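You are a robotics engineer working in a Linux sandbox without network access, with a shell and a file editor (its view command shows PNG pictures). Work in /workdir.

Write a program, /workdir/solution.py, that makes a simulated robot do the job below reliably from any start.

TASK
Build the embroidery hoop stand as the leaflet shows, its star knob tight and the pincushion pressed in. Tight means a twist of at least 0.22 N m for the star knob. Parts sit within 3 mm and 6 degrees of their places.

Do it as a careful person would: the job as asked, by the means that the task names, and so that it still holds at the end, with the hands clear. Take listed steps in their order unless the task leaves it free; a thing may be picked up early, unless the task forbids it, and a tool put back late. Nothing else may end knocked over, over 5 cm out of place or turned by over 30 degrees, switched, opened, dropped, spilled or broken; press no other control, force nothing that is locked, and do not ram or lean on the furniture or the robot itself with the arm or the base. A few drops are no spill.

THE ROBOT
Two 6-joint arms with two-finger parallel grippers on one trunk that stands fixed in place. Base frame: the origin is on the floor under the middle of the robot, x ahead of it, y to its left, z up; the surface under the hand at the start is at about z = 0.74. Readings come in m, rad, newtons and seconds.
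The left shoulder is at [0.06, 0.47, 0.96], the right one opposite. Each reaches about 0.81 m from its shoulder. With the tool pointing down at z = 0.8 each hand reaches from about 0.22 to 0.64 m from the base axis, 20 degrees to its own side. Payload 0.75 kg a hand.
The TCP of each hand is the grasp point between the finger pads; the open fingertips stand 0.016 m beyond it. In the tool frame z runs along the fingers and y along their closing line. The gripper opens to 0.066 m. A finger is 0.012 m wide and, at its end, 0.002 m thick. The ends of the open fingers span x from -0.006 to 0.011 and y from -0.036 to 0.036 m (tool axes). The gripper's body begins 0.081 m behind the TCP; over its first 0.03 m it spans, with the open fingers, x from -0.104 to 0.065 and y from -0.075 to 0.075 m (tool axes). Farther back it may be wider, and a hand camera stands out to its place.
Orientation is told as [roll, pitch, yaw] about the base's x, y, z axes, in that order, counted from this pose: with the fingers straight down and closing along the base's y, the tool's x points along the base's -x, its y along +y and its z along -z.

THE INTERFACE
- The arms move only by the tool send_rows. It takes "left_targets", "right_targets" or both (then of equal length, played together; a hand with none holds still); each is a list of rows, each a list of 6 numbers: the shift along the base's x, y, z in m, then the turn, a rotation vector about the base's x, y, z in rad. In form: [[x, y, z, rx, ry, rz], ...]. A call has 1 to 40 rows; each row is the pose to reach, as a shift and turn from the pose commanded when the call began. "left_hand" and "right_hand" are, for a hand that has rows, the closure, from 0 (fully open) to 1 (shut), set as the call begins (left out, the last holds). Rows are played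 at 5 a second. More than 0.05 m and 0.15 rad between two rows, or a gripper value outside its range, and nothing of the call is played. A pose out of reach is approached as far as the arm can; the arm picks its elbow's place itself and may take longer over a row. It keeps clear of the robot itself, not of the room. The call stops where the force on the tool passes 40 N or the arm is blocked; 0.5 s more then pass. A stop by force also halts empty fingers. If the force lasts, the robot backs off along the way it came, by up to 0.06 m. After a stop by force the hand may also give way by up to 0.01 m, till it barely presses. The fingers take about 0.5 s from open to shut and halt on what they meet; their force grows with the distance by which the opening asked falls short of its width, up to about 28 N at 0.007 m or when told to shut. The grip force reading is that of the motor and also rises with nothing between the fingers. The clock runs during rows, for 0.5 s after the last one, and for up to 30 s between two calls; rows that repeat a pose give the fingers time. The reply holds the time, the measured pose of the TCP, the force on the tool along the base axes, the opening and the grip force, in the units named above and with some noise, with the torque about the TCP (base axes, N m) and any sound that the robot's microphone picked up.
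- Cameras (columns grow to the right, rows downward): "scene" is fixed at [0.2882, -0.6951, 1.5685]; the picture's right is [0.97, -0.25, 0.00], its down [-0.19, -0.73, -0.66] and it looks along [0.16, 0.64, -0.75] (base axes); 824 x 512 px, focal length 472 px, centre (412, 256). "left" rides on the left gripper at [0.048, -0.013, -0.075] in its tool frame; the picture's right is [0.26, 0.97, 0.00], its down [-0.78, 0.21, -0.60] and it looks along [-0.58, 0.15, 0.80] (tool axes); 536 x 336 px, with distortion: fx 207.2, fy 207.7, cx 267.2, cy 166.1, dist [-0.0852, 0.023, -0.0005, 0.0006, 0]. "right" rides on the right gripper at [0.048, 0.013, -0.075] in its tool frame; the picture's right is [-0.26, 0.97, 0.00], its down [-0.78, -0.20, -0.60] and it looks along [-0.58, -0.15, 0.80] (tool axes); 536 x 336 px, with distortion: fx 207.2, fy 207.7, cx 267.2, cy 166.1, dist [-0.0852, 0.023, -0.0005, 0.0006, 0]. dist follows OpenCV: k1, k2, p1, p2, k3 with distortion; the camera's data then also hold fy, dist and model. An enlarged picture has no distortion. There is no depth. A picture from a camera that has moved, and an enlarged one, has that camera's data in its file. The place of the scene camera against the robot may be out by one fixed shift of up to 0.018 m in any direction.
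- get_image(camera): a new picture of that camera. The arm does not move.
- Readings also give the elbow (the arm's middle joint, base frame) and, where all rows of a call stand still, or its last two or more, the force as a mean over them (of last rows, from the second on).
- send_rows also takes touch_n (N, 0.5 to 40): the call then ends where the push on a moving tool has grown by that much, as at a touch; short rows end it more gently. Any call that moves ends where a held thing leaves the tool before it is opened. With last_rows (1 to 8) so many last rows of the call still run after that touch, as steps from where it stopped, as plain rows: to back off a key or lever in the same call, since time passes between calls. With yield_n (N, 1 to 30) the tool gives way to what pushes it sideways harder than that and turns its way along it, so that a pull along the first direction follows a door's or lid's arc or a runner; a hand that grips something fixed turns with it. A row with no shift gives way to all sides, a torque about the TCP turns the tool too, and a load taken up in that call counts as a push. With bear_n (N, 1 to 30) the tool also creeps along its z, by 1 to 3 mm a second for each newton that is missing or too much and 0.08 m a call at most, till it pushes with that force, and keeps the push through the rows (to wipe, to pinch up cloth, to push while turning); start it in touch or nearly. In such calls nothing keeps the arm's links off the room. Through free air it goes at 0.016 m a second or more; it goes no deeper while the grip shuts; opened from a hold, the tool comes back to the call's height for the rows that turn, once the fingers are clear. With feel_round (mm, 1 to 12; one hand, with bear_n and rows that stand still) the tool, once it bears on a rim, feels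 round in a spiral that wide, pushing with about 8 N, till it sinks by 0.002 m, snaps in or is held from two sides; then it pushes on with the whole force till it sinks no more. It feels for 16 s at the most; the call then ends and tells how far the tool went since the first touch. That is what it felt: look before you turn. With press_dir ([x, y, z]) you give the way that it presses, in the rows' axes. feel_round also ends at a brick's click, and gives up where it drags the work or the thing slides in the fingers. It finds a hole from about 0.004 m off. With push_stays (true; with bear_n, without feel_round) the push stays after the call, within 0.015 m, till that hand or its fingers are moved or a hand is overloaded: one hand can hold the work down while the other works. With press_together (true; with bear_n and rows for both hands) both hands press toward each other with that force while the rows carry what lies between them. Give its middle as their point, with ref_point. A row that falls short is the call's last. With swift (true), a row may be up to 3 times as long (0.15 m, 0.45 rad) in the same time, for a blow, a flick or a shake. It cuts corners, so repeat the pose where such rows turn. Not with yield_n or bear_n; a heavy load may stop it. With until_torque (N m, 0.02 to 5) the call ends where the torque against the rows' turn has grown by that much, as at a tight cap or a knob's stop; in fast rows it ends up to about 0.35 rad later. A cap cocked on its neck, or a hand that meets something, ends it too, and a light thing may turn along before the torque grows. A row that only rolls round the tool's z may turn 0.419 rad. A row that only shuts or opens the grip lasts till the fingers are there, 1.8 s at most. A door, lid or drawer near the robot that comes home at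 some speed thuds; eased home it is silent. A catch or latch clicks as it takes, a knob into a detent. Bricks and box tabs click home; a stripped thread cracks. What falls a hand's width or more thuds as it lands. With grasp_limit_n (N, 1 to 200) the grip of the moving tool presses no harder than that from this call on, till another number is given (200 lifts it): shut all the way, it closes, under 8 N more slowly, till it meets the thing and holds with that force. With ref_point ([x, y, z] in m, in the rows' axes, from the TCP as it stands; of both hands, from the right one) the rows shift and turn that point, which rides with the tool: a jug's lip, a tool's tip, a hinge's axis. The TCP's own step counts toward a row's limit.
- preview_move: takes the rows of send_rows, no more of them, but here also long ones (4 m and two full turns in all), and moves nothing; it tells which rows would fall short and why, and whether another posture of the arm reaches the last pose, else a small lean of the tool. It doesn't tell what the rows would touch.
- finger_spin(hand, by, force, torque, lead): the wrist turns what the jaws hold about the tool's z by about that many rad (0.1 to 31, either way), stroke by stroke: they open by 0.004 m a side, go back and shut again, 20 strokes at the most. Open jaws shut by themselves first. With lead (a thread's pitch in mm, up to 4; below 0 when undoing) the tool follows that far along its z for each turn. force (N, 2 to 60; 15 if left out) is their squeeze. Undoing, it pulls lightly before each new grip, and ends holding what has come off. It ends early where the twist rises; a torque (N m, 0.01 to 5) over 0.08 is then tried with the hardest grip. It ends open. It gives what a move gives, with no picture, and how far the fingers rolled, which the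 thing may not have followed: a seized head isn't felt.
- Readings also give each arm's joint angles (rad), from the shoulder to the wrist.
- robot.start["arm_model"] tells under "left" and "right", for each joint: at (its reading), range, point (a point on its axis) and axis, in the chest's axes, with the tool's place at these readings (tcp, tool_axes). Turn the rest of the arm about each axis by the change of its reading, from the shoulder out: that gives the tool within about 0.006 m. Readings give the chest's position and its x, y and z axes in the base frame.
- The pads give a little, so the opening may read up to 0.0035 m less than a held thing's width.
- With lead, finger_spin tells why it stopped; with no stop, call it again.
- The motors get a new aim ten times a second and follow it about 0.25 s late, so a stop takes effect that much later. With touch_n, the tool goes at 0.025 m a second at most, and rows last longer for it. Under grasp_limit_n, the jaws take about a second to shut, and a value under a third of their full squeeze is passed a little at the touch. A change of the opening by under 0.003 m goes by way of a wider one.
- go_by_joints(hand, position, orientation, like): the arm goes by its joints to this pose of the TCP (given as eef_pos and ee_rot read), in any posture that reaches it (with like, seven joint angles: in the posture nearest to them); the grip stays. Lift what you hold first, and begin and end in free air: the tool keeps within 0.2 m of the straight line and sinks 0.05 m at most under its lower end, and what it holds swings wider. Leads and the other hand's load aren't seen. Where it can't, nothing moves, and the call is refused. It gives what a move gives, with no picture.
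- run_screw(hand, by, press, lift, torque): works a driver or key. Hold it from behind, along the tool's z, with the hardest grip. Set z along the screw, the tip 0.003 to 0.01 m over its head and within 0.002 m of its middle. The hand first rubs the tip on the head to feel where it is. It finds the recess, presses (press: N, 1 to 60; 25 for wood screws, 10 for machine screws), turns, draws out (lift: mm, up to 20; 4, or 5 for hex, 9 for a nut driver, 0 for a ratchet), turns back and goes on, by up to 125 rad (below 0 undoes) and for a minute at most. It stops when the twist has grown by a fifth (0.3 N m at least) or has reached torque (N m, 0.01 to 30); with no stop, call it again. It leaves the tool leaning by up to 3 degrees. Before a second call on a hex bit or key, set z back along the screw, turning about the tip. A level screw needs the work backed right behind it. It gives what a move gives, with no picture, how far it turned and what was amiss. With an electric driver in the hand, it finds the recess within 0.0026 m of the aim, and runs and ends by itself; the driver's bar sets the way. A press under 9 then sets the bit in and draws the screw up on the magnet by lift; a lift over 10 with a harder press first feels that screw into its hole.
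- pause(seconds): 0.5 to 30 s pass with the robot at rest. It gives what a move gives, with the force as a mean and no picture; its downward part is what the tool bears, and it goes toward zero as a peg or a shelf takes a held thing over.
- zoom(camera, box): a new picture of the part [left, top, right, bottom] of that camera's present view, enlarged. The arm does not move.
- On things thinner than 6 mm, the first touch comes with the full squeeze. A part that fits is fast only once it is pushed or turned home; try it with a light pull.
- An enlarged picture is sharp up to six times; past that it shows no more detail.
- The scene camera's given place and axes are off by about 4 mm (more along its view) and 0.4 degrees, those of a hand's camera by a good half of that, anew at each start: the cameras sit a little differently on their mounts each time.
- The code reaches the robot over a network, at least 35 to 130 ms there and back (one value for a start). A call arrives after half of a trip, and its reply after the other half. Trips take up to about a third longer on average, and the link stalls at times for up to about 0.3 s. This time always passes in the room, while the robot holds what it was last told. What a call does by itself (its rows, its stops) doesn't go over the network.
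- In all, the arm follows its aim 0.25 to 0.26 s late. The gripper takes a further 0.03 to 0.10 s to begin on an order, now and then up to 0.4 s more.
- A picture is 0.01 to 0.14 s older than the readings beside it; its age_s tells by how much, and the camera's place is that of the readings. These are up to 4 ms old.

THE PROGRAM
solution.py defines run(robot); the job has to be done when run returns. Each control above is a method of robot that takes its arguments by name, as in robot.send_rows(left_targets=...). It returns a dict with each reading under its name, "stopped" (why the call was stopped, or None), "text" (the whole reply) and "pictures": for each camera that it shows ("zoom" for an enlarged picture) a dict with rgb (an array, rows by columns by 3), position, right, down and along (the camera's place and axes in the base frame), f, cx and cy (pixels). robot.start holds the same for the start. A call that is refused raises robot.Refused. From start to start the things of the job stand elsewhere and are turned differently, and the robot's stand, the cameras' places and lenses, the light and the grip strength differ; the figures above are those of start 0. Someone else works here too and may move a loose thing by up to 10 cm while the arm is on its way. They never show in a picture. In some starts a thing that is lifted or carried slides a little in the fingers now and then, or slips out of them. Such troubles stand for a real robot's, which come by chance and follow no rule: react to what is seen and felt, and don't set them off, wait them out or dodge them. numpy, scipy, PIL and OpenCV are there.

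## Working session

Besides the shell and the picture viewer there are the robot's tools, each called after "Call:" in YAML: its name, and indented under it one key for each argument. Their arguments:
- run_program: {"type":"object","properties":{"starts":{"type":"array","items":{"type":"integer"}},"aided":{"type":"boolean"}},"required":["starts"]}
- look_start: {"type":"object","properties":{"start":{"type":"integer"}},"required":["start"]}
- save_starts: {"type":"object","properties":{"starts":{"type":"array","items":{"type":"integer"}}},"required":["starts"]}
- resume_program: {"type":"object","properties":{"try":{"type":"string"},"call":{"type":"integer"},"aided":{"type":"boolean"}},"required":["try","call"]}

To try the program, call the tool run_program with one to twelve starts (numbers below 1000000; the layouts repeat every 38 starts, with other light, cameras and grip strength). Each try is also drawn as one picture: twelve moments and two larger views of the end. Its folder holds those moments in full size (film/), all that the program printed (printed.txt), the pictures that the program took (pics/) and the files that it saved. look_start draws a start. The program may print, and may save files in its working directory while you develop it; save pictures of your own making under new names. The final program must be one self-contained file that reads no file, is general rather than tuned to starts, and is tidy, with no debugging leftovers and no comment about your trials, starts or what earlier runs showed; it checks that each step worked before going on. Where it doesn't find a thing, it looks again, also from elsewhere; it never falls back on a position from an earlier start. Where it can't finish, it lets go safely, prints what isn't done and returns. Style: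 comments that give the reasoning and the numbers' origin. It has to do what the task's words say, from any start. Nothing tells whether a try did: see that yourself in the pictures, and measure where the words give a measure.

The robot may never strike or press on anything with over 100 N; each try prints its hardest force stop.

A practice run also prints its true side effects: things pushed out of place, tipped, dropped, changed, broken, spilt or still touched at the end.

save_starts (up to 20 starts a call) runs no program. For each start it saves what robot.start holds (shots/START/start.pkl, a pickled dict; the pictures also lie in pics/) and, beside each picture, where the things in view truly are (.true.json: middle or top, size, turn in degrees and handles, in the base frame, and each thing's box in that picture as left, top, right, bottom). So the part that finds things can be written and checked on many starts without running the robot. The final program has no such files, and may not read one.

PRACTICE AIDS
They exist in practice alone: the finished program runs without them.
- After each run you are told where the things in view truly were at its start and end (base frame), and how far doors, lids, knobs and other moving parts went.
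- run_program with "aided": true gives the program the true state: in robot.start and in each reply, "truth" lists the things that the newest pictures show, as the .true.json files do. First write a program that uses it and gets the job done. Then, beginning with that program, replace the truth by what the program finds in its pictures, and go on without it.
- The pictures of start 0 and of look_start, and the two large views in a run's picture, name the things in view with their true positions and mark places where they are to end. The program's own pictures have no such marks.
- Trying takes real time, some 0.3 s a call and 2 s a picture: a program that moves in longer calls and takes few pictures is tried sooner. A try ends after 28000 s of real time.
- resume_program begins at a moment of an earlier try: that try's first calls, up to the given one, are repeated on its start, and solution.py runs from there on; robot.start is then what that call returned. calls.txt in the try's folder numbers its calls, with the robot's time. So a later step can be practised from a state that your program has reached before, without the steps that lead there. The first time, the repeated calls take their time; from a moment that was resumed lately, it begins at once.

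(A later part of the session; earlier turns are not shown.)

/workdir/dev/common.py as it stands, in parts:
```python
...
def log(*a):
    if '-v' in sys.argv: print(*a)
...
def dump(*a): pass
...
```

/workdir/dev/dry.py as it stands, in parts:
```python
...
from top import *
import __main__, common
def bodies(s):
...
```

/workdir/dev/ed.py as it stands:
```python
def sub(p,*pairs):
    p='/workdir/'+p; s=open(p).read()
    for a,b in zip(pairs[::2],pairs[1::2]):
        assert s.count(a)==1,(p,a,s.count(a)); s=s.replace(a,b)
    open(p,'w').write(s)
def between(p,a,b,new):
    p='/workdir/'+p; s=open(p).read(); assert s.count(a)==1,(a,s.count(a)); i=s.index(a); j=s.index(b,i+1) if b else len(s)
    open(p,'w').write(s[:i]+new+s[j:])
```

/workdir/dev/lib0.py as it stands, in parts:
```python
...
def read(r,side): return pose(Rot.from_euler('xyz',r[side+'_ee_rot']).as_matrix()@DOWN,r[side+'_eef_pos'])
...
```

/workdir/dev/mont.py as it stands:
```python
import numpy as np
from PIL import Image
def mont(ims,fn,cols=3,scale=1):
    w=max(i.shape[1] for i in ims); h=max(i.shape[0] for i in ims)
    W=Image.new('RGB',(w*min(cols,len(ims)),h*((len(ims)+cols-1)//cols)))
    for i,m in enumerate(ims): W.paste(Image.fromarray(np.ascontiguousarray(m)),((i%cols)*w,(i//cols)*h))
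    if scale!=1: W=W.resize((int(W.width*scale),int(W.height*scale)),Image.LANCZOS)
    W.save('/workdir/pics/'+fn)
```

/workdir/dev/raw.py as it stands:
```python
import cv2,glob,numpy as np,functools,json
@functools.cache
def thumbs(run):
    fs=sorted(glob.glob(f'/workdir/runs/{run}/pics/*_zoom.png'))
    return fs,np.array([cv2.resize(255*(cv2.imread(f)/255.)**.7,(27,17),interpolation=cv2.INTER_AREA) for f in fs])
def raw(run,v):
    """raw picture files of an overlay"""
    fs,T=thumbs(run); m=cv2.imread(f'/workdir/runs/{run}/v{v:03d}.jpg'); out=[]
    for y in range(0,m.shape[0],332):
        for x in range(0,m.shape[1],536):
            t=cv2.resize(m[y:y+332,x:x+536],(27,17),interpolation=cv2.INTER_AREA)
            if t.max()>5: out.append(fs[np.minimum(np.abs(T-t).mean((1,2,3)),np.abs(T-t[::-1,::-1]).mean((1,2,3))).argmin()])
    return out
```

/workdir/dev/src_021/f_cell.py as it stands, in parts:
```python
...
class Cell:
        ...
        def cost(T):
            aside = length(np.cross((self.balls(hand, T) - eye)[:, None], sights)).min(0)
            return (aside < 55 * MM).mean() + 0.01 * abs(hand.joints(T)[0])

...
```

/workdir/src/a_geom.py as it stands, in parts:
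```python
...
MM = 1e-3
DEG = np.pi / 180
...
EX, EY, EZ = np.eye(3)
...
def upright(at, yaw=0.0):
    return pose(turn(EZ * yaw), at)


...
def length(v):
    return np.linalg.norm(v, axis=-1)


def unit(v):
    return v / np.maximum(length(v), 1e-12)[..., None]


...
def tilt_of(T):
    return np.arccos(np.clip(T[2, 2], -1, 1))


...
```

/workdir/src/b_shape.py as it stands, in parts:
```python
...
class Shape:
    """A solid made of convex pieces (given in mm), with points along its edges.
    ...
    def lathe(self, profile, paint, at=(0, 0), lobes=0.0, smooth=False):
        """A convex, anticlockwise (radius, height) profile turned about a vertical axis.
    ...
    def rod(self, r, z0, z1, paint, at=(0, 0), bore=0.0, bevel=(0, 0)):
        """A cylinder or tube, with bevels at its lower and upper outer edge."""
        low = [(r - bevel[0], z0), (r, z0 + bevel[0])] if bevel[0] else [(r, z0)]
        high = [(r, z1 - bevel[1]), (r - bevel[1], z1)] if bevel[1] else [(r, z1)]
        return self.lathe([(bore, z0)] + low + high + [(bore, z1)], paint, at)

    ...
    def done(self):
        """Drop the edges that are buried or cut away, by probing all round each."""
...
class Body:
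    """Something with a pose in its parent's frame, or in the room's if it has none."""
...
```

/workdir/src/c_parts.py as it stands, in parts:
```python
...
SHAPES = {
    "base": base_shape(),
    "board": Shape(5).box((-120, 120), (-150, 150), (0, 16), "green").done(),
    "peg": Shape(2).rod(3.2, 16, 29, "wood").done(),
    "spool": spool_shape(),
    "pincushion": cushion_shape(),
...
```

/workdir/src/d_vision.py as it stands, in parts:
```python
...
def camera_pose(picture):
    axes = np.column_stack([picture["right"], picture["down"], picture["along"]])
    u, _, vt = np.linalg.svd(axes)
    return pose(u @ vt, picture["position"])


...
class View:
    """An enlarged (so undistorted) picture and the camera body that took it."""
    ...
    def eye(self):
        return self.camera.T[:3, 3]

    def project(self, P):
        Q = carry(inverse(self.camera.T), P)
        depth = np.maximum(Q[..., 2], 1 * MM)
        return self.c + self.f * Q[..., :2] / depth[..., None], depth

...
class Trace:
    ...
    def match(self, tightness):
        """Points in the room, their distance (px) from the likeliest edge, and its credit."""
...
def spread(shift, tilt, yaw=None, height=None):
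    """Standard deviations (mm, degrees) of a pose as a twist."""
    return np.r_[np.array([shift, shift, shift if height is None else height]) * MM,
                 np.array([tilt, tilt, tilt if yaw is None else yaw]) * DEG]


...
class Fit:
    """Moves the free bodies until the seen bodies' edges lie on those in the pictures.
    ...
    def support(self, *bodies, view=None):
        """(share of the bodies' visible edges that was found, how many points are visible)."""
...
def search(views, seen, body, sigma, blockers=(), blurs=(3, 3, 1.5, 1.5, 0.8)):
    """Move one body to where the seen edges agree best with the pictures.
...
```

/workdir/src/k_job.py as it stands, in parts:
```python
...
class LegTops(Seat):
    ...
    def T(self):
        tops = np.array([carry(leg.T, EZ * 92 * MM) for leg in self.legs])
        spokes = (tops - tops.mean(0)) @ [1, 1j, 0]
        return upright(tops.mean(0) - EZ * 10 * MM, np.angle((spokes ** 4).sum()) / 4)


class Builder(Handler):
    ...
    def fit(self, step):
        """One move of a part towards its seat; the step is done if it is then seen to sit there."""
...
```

```bash
cd /workdir; cat src/f_cell.py; cat src/g_evidence.py
```

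```text
# ---------------------------------------------------------------- two arms among things

@functools.lru_cache(None)
def gripper_skin(width):
    """Points all over the gripper (opening in mm), each with the clearance that it needs."""
    inside = grid(*[np.arange(a + 3 * MM, b, 14 * MM) for a, b in zip(PALM.low, PALM.high)])
    depth = -PALM.distance(inside)
    points = np.vstack([shape.points + EY * k * width / 2 * MM for k in (1, -1) for shape in FINGER_PIECES[k]]
                       + [PALM.points, inside[(depth > 0) & (depth < 14 * MM)]])
    size = np.select([points[:, 2:] > 0, points[:, 2:] > -40 * MM], [3 * MM, 7 * MM], 14 * MM)
    points = points[np.unique(np.c_[(points / size).round(), size], axis=0, return_index=True)[1]]
    z, x0, x1, _, y = FINGER[0]
    points = np.vstack([points, grid([x0, x1], [-width / 2 - y, width / 2 + y], [z]) * MM])
    return np.c_[points, np.interp(points[:, 2] / MM, [-80, -15, 14], [8, 2, 0.5]) * MM]


# Balls of about 45 mm radius that cover the gripper, for keeping the arms apart.
GRIPPER_BALLS = np.array([(0, 25, -15), (0, -25, -15), (10, 50, -85), (10, -50, -85), (35, 0, -85),
                          (-70, 0, -110), (0, 0, -140)]) * MM


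class Cell:
    """The two hands, the fixed camera and the things whose places are known."""

    def __init__(self, robot):
        self.robot = robot
        self.hands = []
        self.hands += [Hand(robot, side, self.hands) for side in ("left", "right")]
        self.scene = Body("scene", local=camera_pose(robot.start["pictures"]["scene"]))
        self.things, self.no_go = [], []
        self.astray = []  # a thing that is being looked for and what it carries, where they last were

    def other(self, hand):
        return self.hands[hand is self.hands[0]]

    @property
    def blockers(self):
        return self.things + self.hands[0].pieces + self.hands[1].pieces

    def snap(self, camera, points=None):
        """An enlarged picture that frames the points, or the camera's whole view."""
        lens = self.robot.start["pictures"][camera.name]
        size = np.array(lens["rgb"].shape[1::-1])
        middle, half = size / 2, size / 2
        if points is not None:
            Q = carry(inverse(camera.T), points)
            xy = Q[:, :2] / np.maximum(Q[:, 2:], 5 * MM)
            r2 = np.minimum((xy ** 2).sum(1, keepdims=True), 3)
            k1, k2 = lens.get("dist", (0, 0))[:2]
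            uv = np.clip(lens["f"] * xy * (1 + k1 * r2 + k2 * r2 ** 2) + [lens["cx"], lens["cy"]], 0, size)
            half = size / 2 * np.clip(1.15 * (np.ptp(uv, axis=0) / size).max(), 1 / 6, 1)
            middle = np.clip((uv.min(0) + uv.max(0)) / 2, half, size - half)
        box = [int(round(v)) for v in (*(middle - half), *(middle + half))]
        return View(self.robot.zoom(camera=camera.name, box=box)["pictures"]["zoom"], camera)

    def keep(self, view):
        """Make the view independent of where the arms go next."""
        for hand in self.hands:
            for piece in hand.pieces[view.camera is hand.camera:]:
                view.cover(piece.points)
            shoulder, elbow, wrist = hand.links(hand.q)
            limbs = [(shoulder - 0.2 * EZ, shoulder, 0.09), (shoulder, elbow, 0.055), (elbow, wrist, 0.045)]
            for a, b, radius in limbs if view.camera is not hand.camera else ():
                ball = radius * unit(grid(*[(-1, 0, 1)] * 3))
                view.cover(np.vstack([a + ball, b + ball]))
        if view.camera.parent:
            view.camera = Body(view.camera.name, local=view.camera.local, parent=Body("hand", local=view.camera.parent.T))
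        return view

    def all(self, name):
        return [body for body in self.things if body.name == name]

    def family(self, root):
        """A thing, followed by all that it carries."""
        return [root] + [body for body in self.things if root in body.chain()[1:]]

    def standing(self, *but):
        """The things that no hand holds."""
        return [body for body in self.things if not set(body.chain()) & {*but, *self.hands}]

    def skin(self, hand):
        skin = gripper_skin(round(hand.width / MM))
        if hand.held is None:
            return skin
        load = carry(hand.held.local, hand.held.shape.points[::2])
        return np.vstack([skin, np.c_[load, np.zeros(len(load))]])

    def clearance(self, tools, skin, bodies):
        """For each of a stack of tool poses, the room to spare round the skin (20 mm at most)."""
        P = carry(tools, skin[:, :3]).reshape(-1, 3)
        x, y, z = P.T.copy()
        room, least, most = z - TABLE_Z, P.min(0), P.max(0)
        for body in bodies + self.no_go + self.astray:
            points = body.points
            low, high = points.min(0) - 25 * MM, points.max(0) + 25 * MM
            if (low < most).all() and (high > least).all():
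                near = np.flatnonzero((z < high[2]) & (x > low[0]) & (x < high[0]) & (y > low[1]) & (y < high[1]))
                room[near] = np.minimum(room[near], body.distance(P[near]))
        return np.minimum((room.reshape(len(tools), -1) - skin[:, 3]).min(1), 20 * MM)

    def balls(self, hand, T):
        shoulder, elbow, wrist = hand.links(hand.joints(T))
        balls = [np.linspace(shoulder, elbow, 7), np.linspace(elbow, wrist, 7), carry(T, GRIPPER_BALLS)]
        if hand.held:
            shape = hand.held.shape
            core = shape.centre + (shape.points[::12] - shape.centre) * max(1 - 35 * MM / shape.radius, 0)
            balls.append(carry(T @ hand.held.local, core))
        return np.vstack(balls)

    def arms_apart(self, hand, T, other_T=None):
        other = self.other(hand)
        theirs = self.balls(other, other.T if other_T is None else other_T)
        return length(self.balls(hand, T)[:, None] - theirs).min() - 90 * MM

    def route(self, hand, T):
        """Poses that lead up, across above the tallest thing, and down to T."""
        skin = self.skin(hand)[:, :3]
        ceiling = max([TABLE_Z + 0.1] + [body.points[:, 2].max() for body in self.standing() + self.astray]) + 22 * MM

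        def climb(tool):
            lack = max(ceiling - (skin @ tool[2, :3]).min() - tool[2, 3], 0)
            return [hand.raised(tool, lift) for lift in np.linspace(0, lack, int(np.ceil(lack / 0.03)) + 1)]

        up, down = climb(hand.T), climb(T)[::-1]
        a, b = hand.joints_for(up[-1]), hand.joints_for(down[0])
        # Rows may shift 0.05 m and turn 0.15 rad; the joints' shares can add up.
        swivel = 10 * length(twist_between(hand.tool(a), hand.tool(a + (b - a) / 10))[3:])
        n = int(max(np.abs(b - a)[:3].max() / 0.09, swivel / 0.13)) + 1
        return up[1:] + [climb(hand.truly(q, hand.errors))[-1] for q in np.linspace(a, b, n + 1)[1:-1]] + down

    def travel(self, hand, T, **options):
        route = self.route(hand, T)
        if min(self.arms_apart(hand, tool) for tool in route) < min(20 * MM, self.arms_apart(hand, hand.T) - 5 * MM):
            self.retire(self.other(hand))
        self.fly(hand, route, **options)

    def fly(self, hand, route, **options):
        hand.drift = np.eye(4)
        hand.follow(route, **options)

    def retire(self, hand):
        """Draw the hand back towards its own shoulder, out of the other's way."""
        waist = np.clip(hand.q[0], -0.7, 0.7)
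        T = tool_pose(hand.shoulder + 0.24 * heading(waist) + 0.03 * EZ, waist - np.clip(hand.q[5], -1, 1), 0.2)
        self.fly(hand, self.route(hand, T))

    def unblock_scene(self, hand, points):
        """Fold the arm up where it hides the fewest of the points from the fixed camera."""
        eye, out = self.scene.T[:3, 3], np.sign(hand.shoulder[1])
        sights = unit(points - eye)

        def cost(T):
            aside = length(np.cross((self.balls(hand, T) - eye)[:, None], sights)).min(0)
            return (aside < 55 * MM).mean() + 0.01 * abs(hand.joints(T)[0])

        self.travel(hand, min((hand.tool(np.array([out * waist, lean, 1.55 - lean, 0, 1.4, 0]))
                               for waist in (0, 0.6, 1.2, 1.8) for lean in (-0.5, -0.2, 0.05)), key=cost))


# ---------------------------------------------------------------- searching the table

# Mean and spread of each paint in View's channels, with a green board as white and the
# brighter parts of the picture as brightness 0.
PAINTS = {
    "wood": ((-0.1, 0.25, 0.20), (0.35, 0.04, 0.05)), "green": ((0.05, 0, 0), (0.3, 0.04, 0.04)),
    "dark": ((-0.7, 0.26, 0.05), (0.35, 0.09, 0.07)), "black": ((-0.7, 0.03, -0.07), (0.35, 0.06, 0.05)),
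    "red": ((-0.45, 1.1, -0.09), (0.5, 0.2, 0.07)), "rose": ((-0.4, 0.85, -0.23), (0.5, 0.2, 0.08)),
    "brass": ((-0.1, 0.28, 0.5), (0.6, 0.09, 0.12)),
}
TABLE_HUE = np.array([0.31, 0.2])
# How far from upright a thing can come to rest (degrees); the others look alike upside down.
STEEPEST = {"board": 0, "base": 0, "inner hoop": 25, "outer hoop": 25,
            "knob": 180, "pincushion": 180, "dark arm": 180, "pale arm": 180}


def paint_maps(views, casts):
    """For each view, how like each paint its pixels are, at half size.

    Exposure differs from picture to picture and the colour cast from camera to
    camera; both are read off the work area, which is mostly bare table.
    casts keeps each camera's first one, as closer views may show no table.
    """
    colours = []
    for view in views:
        uv = view.project(AREA)[0]
        uv = uv[view.holds(uv)].astype(int)
        colours.append(np.vstack([view.image[uv[:, 1], uv[:, 0]], view.image[50::100, 50::200].reshape(-1, 3)]))
    for view, own in zip(views, colours):
        hues = np.vstack([c for v, c in zip(views, colours) if v.camera.name == view.camera.name])[:, 1:]
        cast = np.median(hues[np.argsort(length(hues - TABLE_HUE - 0.03))[:len(hues) // 3]], 0) - TABLE_HUE
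        cast = casts.setdefault(view.camera.name, cast)
        image = cv2.pyrDown(view.image) - np.r_[np.percentile(own[:, 0], 70), cast].astype(np.float32)
        yield [np.exp(-0.5 * (((image - mean) / width) ** 2).sum(2)) for mean, width in np.float32(list(PAINTS.values()))]


class Evidence:
    """What the views show between two corners of the table, gathered in cells above it.

    A cell holds the edge that the views see through it, as a quadratic form of
    its direction, and the paints. Only where a thing really is do the views
    agree, and any pose of a shape can be rated by looking up a few cells.
    """

    def __init__(self, views, casts, low, high, cell=3 * MM):
        self.low, self.cell = np.r_[low[:2], TABLE_Z], cell
        axes = [np.arange(a, b, cell) for a, b in zip(self.low, np.maximum(high, [-1, -1, TABLE_Z + 0.062]))]
        self.size = np.array([len(axis) for axis in axes])
        self.columns = grid(axes[0], axes[1], [TABLE_Z])
        self.floor = np.full(len(self.columns), TABLE_Z)
        sums = np.zeros((len(self.columns), self.size[2], 7 + len(PAINTS)), np.float32)
        i, j = np.triu_indices(3)
        for view, paints in zip(views, paint_maps(views, casts)):
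            uv, depth = view.project(self.columns + 20 * MM * EZ)
            seen = np.flatnonzero((np.abs(uv / view.size - 0.5) < 0.55).all(1) & (view.f / depth > 330))
            for live in np.array_split(seen, len(seen) // 5000 + 1) if len(seen) else ():
                level = int(np.clip(np.log2(0.6 * cell * view.f / np.median(depth[live])) + 0.5, 0, 5))
                at = view.project(self.columns[live, None] + (axes[2] - TABLE_Z)[:, None] * EZ)[0]
                R, slant = view.camera.T[:3, :3], (uv[live] - view.c) / view.f
                a, b = ((R[:, k] - slant[:, k:k + 1] * R[:, 2]).astype(np.float32) for k in (0, 1))
                norm = np.where(i == j, -2, -4).astype(np.float32) / (a * a + b * b).sum(1, keepdims=True)
                forms = np.stack([a[:, i] * a[:, j] - b[:, i] * b[:, j], a[:, i] * b[:, j] + b[:, i] * a[:, j]], 1)
                layers = [sample(view.field(level), at / 2 ** level) @ (forms * norm[:, None])]
                layers += [sample(paint, at / 2) for paint in paints] + [np.ones(at.shape[:2], np.float32)]
                sums[live] += np.dstack(layers) * view.holds(at)[..., None]
        sums += np.r_[0.1 * (i == j), [0.05] * len(PAINTS), 0.5].astype(np.float32)  # an unseen cell may hold anything
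        sums /= sums[..., -1:].copy()
        self.edges, self.paints = np.split(sums.reshape(-1, sums.shape[2]), [6], 1)

    def index(self, P):
        cells = np.clip((P - self.low) / self.cell + 0.5, 0, self.size - 1).astype(np.int32)
        return (cells[..., 0] * self.size[1] + cells[..., 1]) * self.size[2] + cells[..., 2]

    def explain(self, body):
        """Take out what a known thing accounts for; a slab becomes a floor for others."""
        around = grid(*[(-self.cell, 0, self.cell)] * 3)
        edges = carry(body.T, np.vstack([body.shape.sharp[:, :3], body.shape.points]))
        self.edges[self.index(edges[:, None] + around)] = 0
        paint = self.paints[:, list(PAINTS).index(body.shape.sketch[1][0])]
        if body.name in SLABS:
            within = -body.distance(self.columns + 8 * MM * EZ)
            self.floor[within > 3 * MM] = TABLE_Z + SLABS[body.name] * MM
            paint[np.repeat(within > -5 * MM, self.size[2])] *= 0.3 if body.name == "base" else 0
        else:
            paint[self.index(body.points[:, None] + around)] = 0

    def painted(self, shape, R, at):
        """How much of the shape's paint there is within it, and how much round it, at each pose."""
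        _, paints, spots = shape.sketch
        side = (R[..., 2, 2] < -0.4).astype(int)
        paint = np.array([list(PAINTS).index(name) for name in paints])[side, None]
        likeness = self.paints[self.index(spots[side] @ R.swapaxes(-1, -2) + at[..., None, :]), paint]
        return likeness[..., :32].mean(-1), likeness[..., 32:].mean(-1)

    def edged(self, P, along):
        i, j = np.triu_indices(3)
        along = along.astype(np.float32)
        return np.einsum("npk,npk->np", self.edges[self.index(P)], along[..., i] * along[..., j]).clip(-0.05, 0.5).mean(1)

    def brink(self):
        """The table's front edge, where the wood begins, as (x at y = 0, slope)."""
        lines, y = grid(np.arange(0.2, 0.42, 2 * MM), np.arange(-0.2, 0.2, 0.005)), np.arange(-0.45, 0.45, 0.01)
        P = (lines[:, :1] + lines[:, 1:] * y)[..., None] * EX + y[:, None] * EY + TABLE_Z * EZ
        wood = [self.paints[self.index(P + k * 12 * MM * EX), list(PAINTS).index("wood")].mean(1) for k in (1, -1)]
        return lines[np.argmax(self.edged(P, 0 * P + EY) * (wood[0] - wood[1]).clip(0))]

    def spin(self, body):
        """Turn a nearly round thing about its axis until its lugs, lobes or clamp are where they are seen."""
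        lines = body.shape.sharp
        poses = np.array([body.T @ upright(0, angle) for angle in np.arange(0, 360, 2) * DEG])
        turned = poses[:, :3, :3].swapaxes(1, 2)
        P = lines[:, :3] @ turned + poses[:, None, :3, 3]
        merit = self.edged(P, lines[:, 3:6] @ turned)
        if body.name == "outer hoop":
            clamp = length(lines[:, :2]) > 86 * MM
            merit += 0.3 * self.paints[self.index(P[:, clamp]), list(PAINTS).index("brass")].mean(1)
        body.local = poses[merit.argmax()]

    def rate(self, shape, R, xy, lines):
        """The merits and heights of the shape, turned by each R and let down at each xy."""
        turned = R.swapaxes(1, 2)
        P = lines[:, :3] @ turned + np.c_[xy, np.zeros(len(xy))][:, None]
        height = (self.floor[self.index(P) // self.size[2]] - P[..., 2]).max(1) + shape.low[2]
        P[..., 2] += height[:, None]
        within, around = self.painted(shape, R, np.c_[xy, height])
        return self.edged(P, lines[:, 3:6] @ turned) * (0.03 + np.maximum(within - 0.6 * around, 0)), height

    def guesses(self, name, count):
        """The likeliest poses of the named thing, best first and unlike each other."""
        shape, steepest = SHAPES[name], STEEPEST.get(name, 90) * DEG
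        lines, rng = shape.sketch[0], np.random.default_rng(0)
        tilts = np.minimum(np.r_[np.zeros(1500), rng.uniform(0, steepest, 3000), [np.pi / 2] * 500], steepest)
        spins = rng.uniform(0, 2 * np.pi, (2, len(tilts)))
        turns = Rotation.from_euler("ZXZ", np.c_[spins[0], tilts, spins[1]]).as_matrix()
        turns = turns[(np.ptp(turns[:, 2] @ lines[:, :3].T, axis=1) < 0.055) | (tilts == 0)]  # else it would fall
        # Each try puts some edge point of the shape over a cell that holds an edge and some of its paint.
        paint = self.paints[:, list(PAINTS).index(shape.sketch[1][0])]
        edge = np.sqrt(np.einsum("nk,nk->n", self.edges, self.edges))
        lure = (edge * (paint + 0.02) ** 2).reshape(len(self.columns), -1).max(1).astype(float) + 1e-9
        R = turns[rng.integers(len(turns), size=40000)]
        xy = self.columns[rng.choice(len(lure), len(R), p=lure / lure.sum()), :2] \
            - np.einsum("nij,nj->ni", R[:, :2], lines[rng.integers(len(lines), size=len(R)), :3])
        merit = np.concatenate([self.rate(shape, R[k:k + 2000], xy[k:k + 2000], lines)[0] for k in range(0, len(R), 2000)])
        # The best then climb by random steps, in the end rated by all their edges.
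        for keep, step in ((1500, 6), (500, 5), (200, 4), (200, 2.5), (60, 2), (60, 1)):
            best = np.argsort(-merit)[:keep]
            R, xy = R[best], xy[best]
            lines = lines if keep > 100 else np.vstack([lines, shape.sharp[::2, :6]])
            merit = self.rate(shape, R, xy, lines)[0]
            for k in range(16):
                swivel = rng.normal(size=(keep, 3)) * [steepest > 0, steepest > 0, 1] * 0.6 * step * MM / shape.radius
                new_R = Rotation.from_rotvec(swivel).as_matrix() @ R
                new_xy = xy + rng.normal(size=(keep, 2)) * 0.6 * step * MM + ((R - new_R) @ shape.centre)[:, :2]
                if k % 4 == 0:
                    spin = np.pi if k == 0 else rng.uniform(0, 2 * np.pi, (keep, 1))
                    new_R, new_xy = R @ Rotation.from_rotvec(spin * EZ).as_matrix(), xy
                new = self.rate(shape, new_R, new_xy, lines)[0]
                better = new > merit
                R[better], xy[better], merit[better] = new_R[better], new_xy[better], new[better]
            merit = merit * self._novelty(xy + (R @ shape.centre)[:, :2], merit)
        found = []
        for k, height in zip(np.argsort(-merit), self.rate(shape, R, xy, lines)[1][np.argsort(-merit)]):
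            body = Body(name, shape, pose(R[k], np.r_[xy[k], height]))
            #D body.merit = merit[k]
            if len(found) < count and all(other.distance(body.points).max() > 1.5 * self.cell for other in found):
                found.append(body)
        return found

    @staticmethod
    def _novelty(places, merit):
        """Marks down tries that have many better ones at the same place, so that other places stay in the race."""
        ahead = ((cdist(places, places) < 15 * MM) & (merit > merit[:, None])).sum(1)
        return 1 / (1 + 3 * ahead / len(merit))
```

```bash
cd /workdir; cat dev/common.py; sed -n 120,202p src/b_shape.py; python - <<'E'
import json,glob
f=sorted(glob.glob('shots/2/pics/*scene*.true.json'))[0]
d=json.load(open(f)); d=d if isinstance(d,list) else d.get('things',d)
for t in d:
    if any(k in t['name'] for k in('knob','spool','cush','column','washer','leg')): print(t['name'],t['size'],t['foot_top_z'])
E
```

```text
import pickle,sys,time,inspect,glob,os
for f in sorted(glob.glob('/workdir/src/*.py')): exec(compile(open(f).read().replace('#D ',''),f,'exec'))
from mont import mont; from draw import draw
np.set_printoptions(precision=2,suppress=True,linewidth=200)
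KIND={'hoop stand base':'base','round column':'column','dark cross arm':'dark arm','pale cross arm':'pale arm','thick washer':'washer','rose cotton spool':'spool','lugged inner hoop':'inner hoop','dark outer hoop':'outer hoop','hoop leg':'leg','star knob':'knob','pincushion':'pincushion','hoop parts board':'board','leg parts board':'board'}
def true_body(t):
    T=upright([t['centre'][0],t['centre'][1],t['foot_top_z'][0]],t['yaw']*DEG)
    if t['name']=='dark outer hoop': T=T@upright([0,-5.5*MM,0],np.pi)
    return Body(KIND[t['name']],SHAPES[KIND[t['name']]],T)
def log(*a):
    if '-v' in sys.argv: print(*a)
def show(*a): pass
def dump(*a): pass
def told(r): return ''
def report(*a): pass
Cell.tell=report
def dumps(run):
    out=[]
    with open(f'/workdir/runs/{run}/dump.pkl','rb') as f:
        while True:
            try: out.append(pickle.load(f))
            except EOFError: return out
        points = points[np.argsort(-length(points - self.centre))]  # so that thinning keeps the corners
        self.points, self.few = (points[np.unique((points / (cell * MM)).round(), axis=0, return_index=True)[1]]
                                 for cell in (4, 11))
        return self

    def sketch(self):
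        """A few edge points with their tangents; and, for upright and overturned, the paint
        that shows most, with 32 points within that and 32 just round the shape."""
        rng = np.random.default_rng(0)
        lines = np.vstack([self.sharp[:, :6], rng.permutation(self.seams[:, :6])[::24]])
        gap = 3 * MM + 0.03 * self.radius
        points = rng.uniform(self.low - gap * np.array([2, 2, 0]), self.high + gap * np.array([2, 2, 0]), (6000, 3))
        distance = self.distance(points)
        inside, around = points[distance < -1.2 * MM], points[(distance > gap) & (distance < 2 * gap)]
        paints = np.array(self.paints)[np.argmin([solid(inside) for solid in self.solids], 0)]
        uppermost = [max(self.paints, key=lambda paint: height[paints == paint].sum())
                     for height in (inside[:, 2], self.high[2] - inside[:, 2])]
        spots = np.array([np.vstack([inside[paints == paint][:32], around[:32]]) for paint in uppermost])
        return lines[np.linspace(0, len(lines) - 1, 64).astype(int)], uppermost, spots

    def edges(self, eye):
        """Rows of (point, tangent, outward, is outline) for the edges that face the eye."""
        to_eye = unit(eye - self.sharp[:, :3]) * 0.2 * MM
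        facing = self.distance(self.sharp[:, :3] + to_eye) > 0
        outline = self.distance(self.sharp[:, :3] - to_eye) > 0
        to_eye = eye - self.seams[:, :3]
        limb = (to_eye * self.seams[:, 9:12]).sum(1) * (to_eye * self.seams[:, 12:]).sum(1) < 0
        return np.vstack([np.c_[self.sharp, outline][facing], np.c_[self.seams[limb, :9], np.ones(limb.sum())]])

    def hides(self, P, eye, margin=0.0):
        """Which of the points are hidden from the eye by this shape grown by margin."""
        way, far = unit(eye - P), length(eye - P)
        slope = np.where(np.abs(way) < 1e-9, 1e-9, way)
        a, b = (self.low - margin - P) / slope, (self.high + margin - P) / slope
        t = np.maximum(np.minimum(a, b).max(1), 0.3 * MM)
        end = np.minimum(np.maximum(a, b).min(1), far - 20 * MM)
        hidden = np.zeros(len(P), bool)
        live = np.flatnonzero(t < end)
        for step in range(40):
            if not len(live):
                break
            d = self.distance(P[live] + t[live, None] * way[live]) - margin
            hidden[live[d < 0]] = True
            t[live] += np.maximum(d, (0.5 + 0.15 * step) * MM)
            live = live[(d >= 0) & (t[live] < end[live])]
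        return hidden


class Body:
    """Something with a pose in its parent's frame, or in the room's if it has none."""

    def __init__(self, name, shape=None, local=np.eye(4), parent=None, margin=0.0):
        self.name, self.shape, self.local, self.parent = name, shape, local, parent
        self.home = local  # where on its parent it was put
        self.margin = margin  # how much larger than its shape it may look
        self.plain = 0.56  # true matches bear out 0.6 to 0.8 of the edges, false ones up to 0.5

    @property
    def T(self):
        return self.local if self.parent is None else self.parent.T @ self.local

    @property
    def centre(self):
        return carry(self.T, self.shape.centre)

    @property
    def points(self):
        return carry(self.T, self.shape.points)

    def chain(self):
        return [self] + (self.parent.chain() if self.parent else [])

    def attach(self, parent, T=None):
        """Let it ride on another body, or on none, from where it is or from the pose T."""
        T = self.T if T is None else T
        self.parent = parent
        self.home = self.local = T if parent is None else inverse(parent.T) @ T

    def distance(self, P):
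        return self.shape.distance(carry(inverse(self.T), P))


round column [0.042, 0.04, 0.036] [0.74, 0.776]
thick washer [0.028, 0.027, 0.006] [0.756, 0.762]
rose cotton spool [0.027, 0.025, 0.04] [0.74, 0.78]
hoop leg [0.014, 0.014, 0.092] [0.745, 0.837]
hoop leg [0.014, 0.014, 0.092] [0.745, 0.837]
hoop leg [0.014, 0.014, 0.092] [0.745, 0.837]
hoop leg [0.014, 0.014, 0.092] [0.745, 0.837]
star knob [0.038, 0.038, 0.022] [0.74, 0.762]
pincushion [0.041, 0.041, 0.043] [0.746, 0.789]
leg parts board [0.24, 0.3, 0.031] [0.74, 0.771]
```

```bash
cd /workdir/dev; cat > cal8.py <<'E'
from common import *
from raw import raw
import re,json
name=sys.argv[1]
data=[]
for f in sorted(glob.glob('/workdir/runs/02[13]_start*/log.txt')):
    run=f.split('/')[-2]; cur=None
    for l in open(f):
        m=re.search(r'== (carry ([a-z ]+) cost.*from \[(.*?)\] to \[(.*?)\]|press|tighten|drag|shove)',l)
        if m: cur=m.group(2); fr,to=[np.array(x.split(),float) for x in m.group(3,4)] if cur else (0,0)
        if cur!=name: continue
        m=re.search(r'v(\d+)   glance',l); w=re.search(r'v(\d+)   watch  off \[(.*?)\]',l)
        if not (m or w): continue
        for p in raw(run,int((m or w).group(1))):
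            pic=json.load(open(p[:-3]+'json')); pic['rgb']=cv2.imread(p)[...,::-1]
            cam=Body('cam',local=camera_pose(pic)); view=View(pic,cam); S=SHAPES[name]
            want=fr+S.centre if m else to+np.array(w.group(2).split(),float)[:3]*MM+7*MM*EZ
            ray=cam.T[:3,:3]@unit(np.r_[(view.size/2-view.c)/view.f,1])
            at=view.eye+ray*length(want-view.eye)-(S.centre if m else 7*MM*EZ)
            best=(0,None)
            for yaw in range(0,72,12) if name=='knob' else (0,1):
                b=Body(name,S,upright(at,yaw*DEG))
                search([view],[b],b,spread(4+2*(yaw==1),2.5,4),(),(3,3,2,1.5,.8,.5))
                s=Fit([view],[b],{b:spread(3,3)},(),(1.5,.8,.6)).support(b)[0]
                if s>best[0]: best=s,b.local
            data.append((p,pic,best[1],best[0],bool(m)))
pickle.dump(data,open(f'/tmp/cal_{name}.pkl','wb'))
print(name,len(data),np.percentile([d[3] for d in data],[10,25,50,75,90]))
E
export OMP_NUM_THREADS=1; (timeout 550 python cal8.py knob &  timeout 550 python cal8.py spool; wait) 2>&1 | tail
```

```text
spool 83 [0.5  0.59 0.65 0.68 0.76]
knob 80 [0.39 0.49 0.64 0.7  0.76]
```

```bash
cd /workdir/dev; cat > cal9.py <<'E'
from common import *
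name=sys.argv[1]
data=[d for d in pickle.load(open(f'/tmp/cal_{name}.pkl','rb')) if d[3]>(.47 if name=='knob' else .4)]
views=[View(d[1],Body('cam',local=camera_pose(d[1]))) for d in data]; Ts=[d[2] for d in data]
def knob(R=18,l=1.3,z0=8,z1=21.2,c=2,Rd=18.3,zd=7,rh=9):
    return (Shape(1.5).lathe([(0,z0),(R,z0),(R,z1),(0,z1)],'black',lobes=l)
       .lathe([(0,z1-.01),(R,z1-.01),(R-c,22),(0,22)],'black',lobes=l,smooth=True).rod(Rd,zd,z0,'black').rod(rh,0,zd,'black').done())
def spool(R=13.2,h=3.1,b=.5,bi=.3,rc=12.6,g=5.2,bore=3.5):
    return (Shape(1.5).rod(R,0,h,'wood',bore=bore,bevel=(b,0)).rod(10,h,40-h,'rose',bore=bore).rod(rc,g,40-g,'rose',bore=bore).rod(R,40-h,40,'wood',bore=bore,bevel=(0,b)).done())
fn=globals()[name]; P={k:v.default for k,v in inspect.signature(fn).parameters.items()}
def score(S,keep=False):
    out=[]
    for i,(v,T) in enumerate(zip(views,Ts)):
        b=Body(name,S,T); out.append(Fit([v],[b],{b:spread(3,2)},(),(1,.6)).support(b)[0])
        if keep: Ts[i]=b.local
    return np.array(out)
g=np.array([d[4] for d in data])
def rep(t,s): print(t,'glance',np.percentile(s[g],[0,10,50]),'watch',np.percentile(s[~g],[0,10,50]),'mean %.3f'%s.mean(),flush=True)
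if __name__=='__main__':
    rep('old',score(SHAPES[name])); score(fn(**P),True); rep('new',score(fn(**P),True))
    for step in (.5,.4,.3,.2,.15,.1):
        best=score(fn(**P),True).mean()
        for k in P:
            for d in (step,-step):
                Q=P|{k:P[k]+d}
                if Q[k]<=0.05 or Q.get('z1',0)>21.9 or Q.get('zd',0)>Q.get('z0',9)-.2: continue
                s=score(fn(**Q)).mean()
                if s>best: best,P=s,Q; break
        print({k:round(v,2) for k,v in P.items()}); rep('',score(fn(**P),True))
    pickle.dump([(d[0],d[1],T,d[3],d[4]) for d,T in zip(data,Ts)],open(f'/tmp/cal_{name}.pkl','wb'))
E
export OMP_NUM_THREADS=1; (timeout 550 python cal9.py knob >/tmp/k.txt &  timeout 550 python cal9.py spool > /tmp/s.txt; wait) 2>&1 | tail; head -2 /tmp/k.txt; tail -4 /tmp/k.txt; head -2 /tmp/s.txt; tail -4 /tmp/s.txt
```

```text
old glance [0.64 0.69 0.77] watch [0.48 0.5  0.64] mean 0.650
new glance [0.72 0.74 0.81] watch [0.46 0.49 0.67] mean 0.676
{'R': 18, 'l': 1.3, 'z0': 7.35, 'z1': 21.45, 'c': 2.35, 'Rd': 18.4, 'zd': 6.95, 'rh': 7.45}
 glance [0.71 0.75 0.82] watch [0.47 0.56 0.7 ] mean 0.705
{'R': 18, 'l': 1.3, 'z0': 7.25, 'z1': 21.35, 'c': 2.45, 'Rd': 18.4, 'zd': 6.85, 'rh': 7.35}
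 glance [0.72 0.75 0.82] watch [0.47 0.57 0.7 ] mean 0.707
old glance [0.64 0.65 0.77] watch [0.49 0.5  0.64] mean 0.646
new glance [0.66 0.67 0.74] watch [0.48 0.5  0.65] mean 0.643
{'R': 13.3, 'h': 2.75, 'b': 0.05, 'bi': 0.8, 'rc': 12.6, 'g': 5.2, 'bore': 3.5}
 glance [0.64 0.66 0.78] watch [0.49 0.51 0.65] mean 0.657
{'R': 13.3, 'h': 2.65, 'b': 0.05, 'bi': 0.8, 'rc': 12.7, 'g': 5.2, 'bore': 3.5}
 glance [0.64 0.66 0.77] watch [0.49 0.51 0.65] mean 0.658
```

```bash
cd /workdir/dev; cat > cal10.py <<'E'
from cal9 import *
S=fn(**eval(sys.argv[2])); s=score(S,True); ims=[]
for i in np.argsort(s)[[2,8,16,25,35,50]]:
    v=views[i]; b=Body(name,S,Ts[i]); fit=Fit([v],[b],{},(),(.6,)); t=fit.traces[0]; P,gap,cr=t.match(.6); uv=v.project(P)[0]
    c=(uv.min(0)+uv.max(0))/2; k=360/np.ptp(uv,axis=0).max()
    m=cv2.warpAffine((255*(v.rgb/255.)**.6).astype('uint8'),np.array([[k,0,200-k*(c[0]-.5)],[0,k,200-k*(c[1]-.5)]]),(400,400),flags=cv2.INTER_CUBIC)
    for p,r in zip((uv-c)*k+200,cr): cv2.circle(m,tuple((p*16).astype(int).tolist()),14,(0,255,0) if r>.4 else (0,120,255),-1,cv2.LINE_AA,4)
    ims.append(np.ascontiguousarray(m[::-1,::-1])); print('%.2f'%s[i],'tilt %.0f'%(tilt_of(b.T)/DEG))
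mont(ims,'a.png',3)
E
python cal10.py spool "dict(R=13.3,h=2.9,b=0,rc=12.6)"
```

```text
0.51 tilt 4
0.52 tilt 3
0.56 tilt 4
0.62 tilt 3
0.65 tilt 2
0.68 tilt 1
```

View /workdir/pics/a.png

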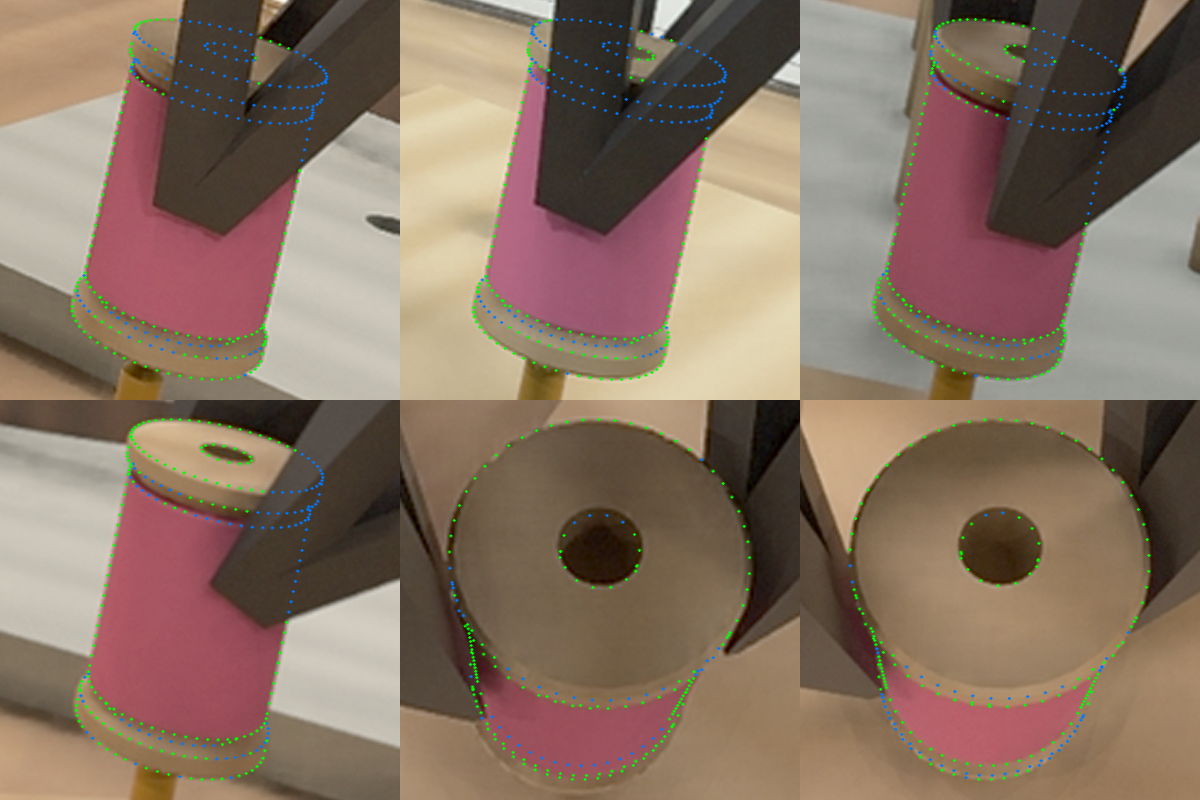

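```bash
cd /workdir/dev; python cal10.py knob "dict(z0=7.4,z1=21.35,c=2.4,Rd=18.4,zd=6.9,rh=8.5)"
```

```text
0.50 tilt 2
0.57 tilt 1
0.65 tilt 2
0.70 tilt 2
0.72 tilt 3
0.78 tilt 3
```

View /workdir/pics/a.png

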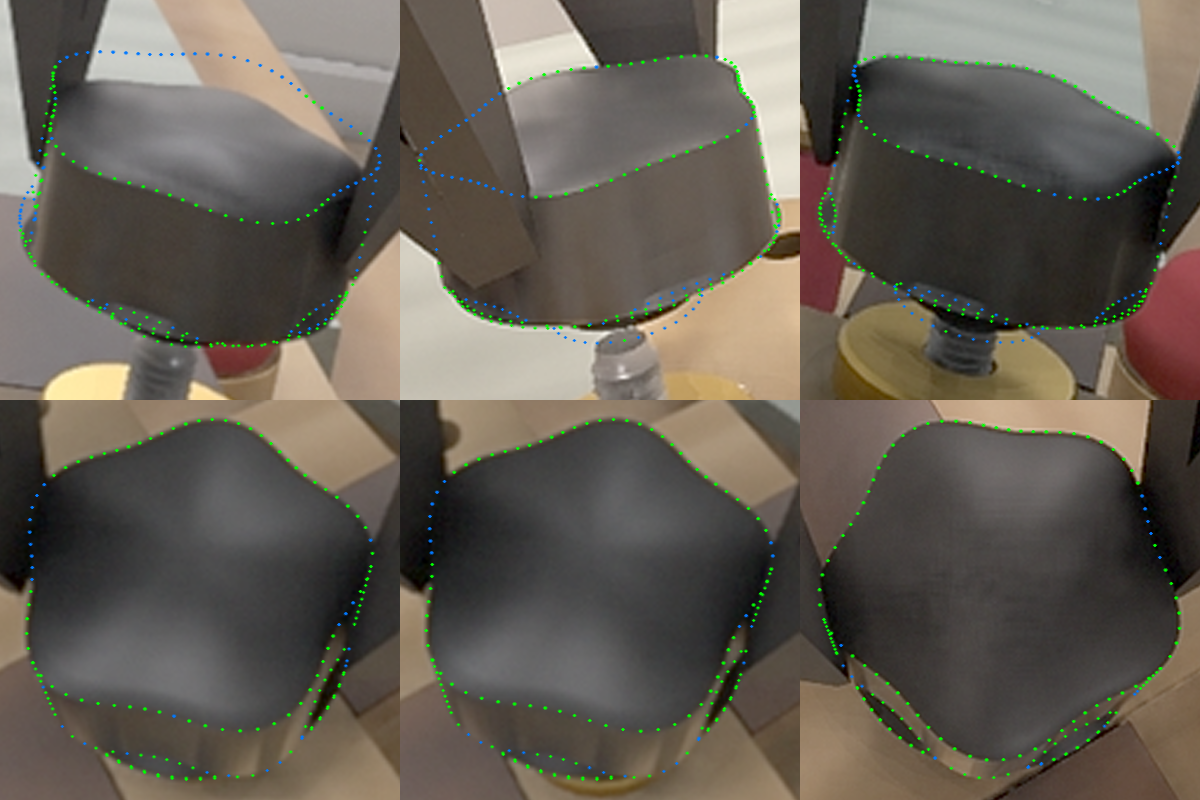

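```bash
cd /workdir/dev; python - <<'E'
from ed import *
import pickle,numpy as np
d=pickle.load(open('/tmp/cal_knob.pkl','rb')); S=np.eye(4); S[2,3]=.0014
pickle.dump([(a,b,T@S,s,g) for a,b,T,s,g in d],open('/tmp/cal_knob.pkl','wb'))
s=open('cal9.py').read()
s=s.replace("z0=8,z1=21.2,c=2,Rd=18.3,zd=7,rh=9","z0=6,z1=20,c=8,Rd=18.4,zd=5.5,rh=9")
s=s.replace("for step in (.5,.4,.3,.2,.15,.1)","for step in (.4,.3,.2,.1)").replace("P[k]+d}","P[k]+d*(5 if k=='c' else 1)}")
open('cal9.py','w').write(s)
E
OMP_NUM_THREADS=1 python cal9.py knob | sed -n '2p;7,$p';  python cal10.py knob "dict()"
```

```text
new glance [0.72 0.75 0.82] watch [0.47 0.57 0.7 ] mean 0.710
{'R': 18, 'l': 1.3, 'z0': 6, 'z1': 20, 'c': 11.5, 'Rd': 18.4, 'zd': 5.7, 'rh': 8.4}
 glance [0.72 0.75 0.82] watch [0.47 0.59 0.7 ] mean 0.711
{'R': 18, 'l': 1.3, 'z0': 6, 'z1': 20, 'c': 11.5, 'Rd': 18.4, 'zd': 5.7, 'rh': 8.4}
 glance [0.72 0.75 0.82] watch [0.47 0.58 0.7 ] mean 0.711
0.54 tilt 2
0.60 tilt 1
0.69 tilt 4
0.71 tilt 2
0.72 tilt 3
0.78 tilt 3
```

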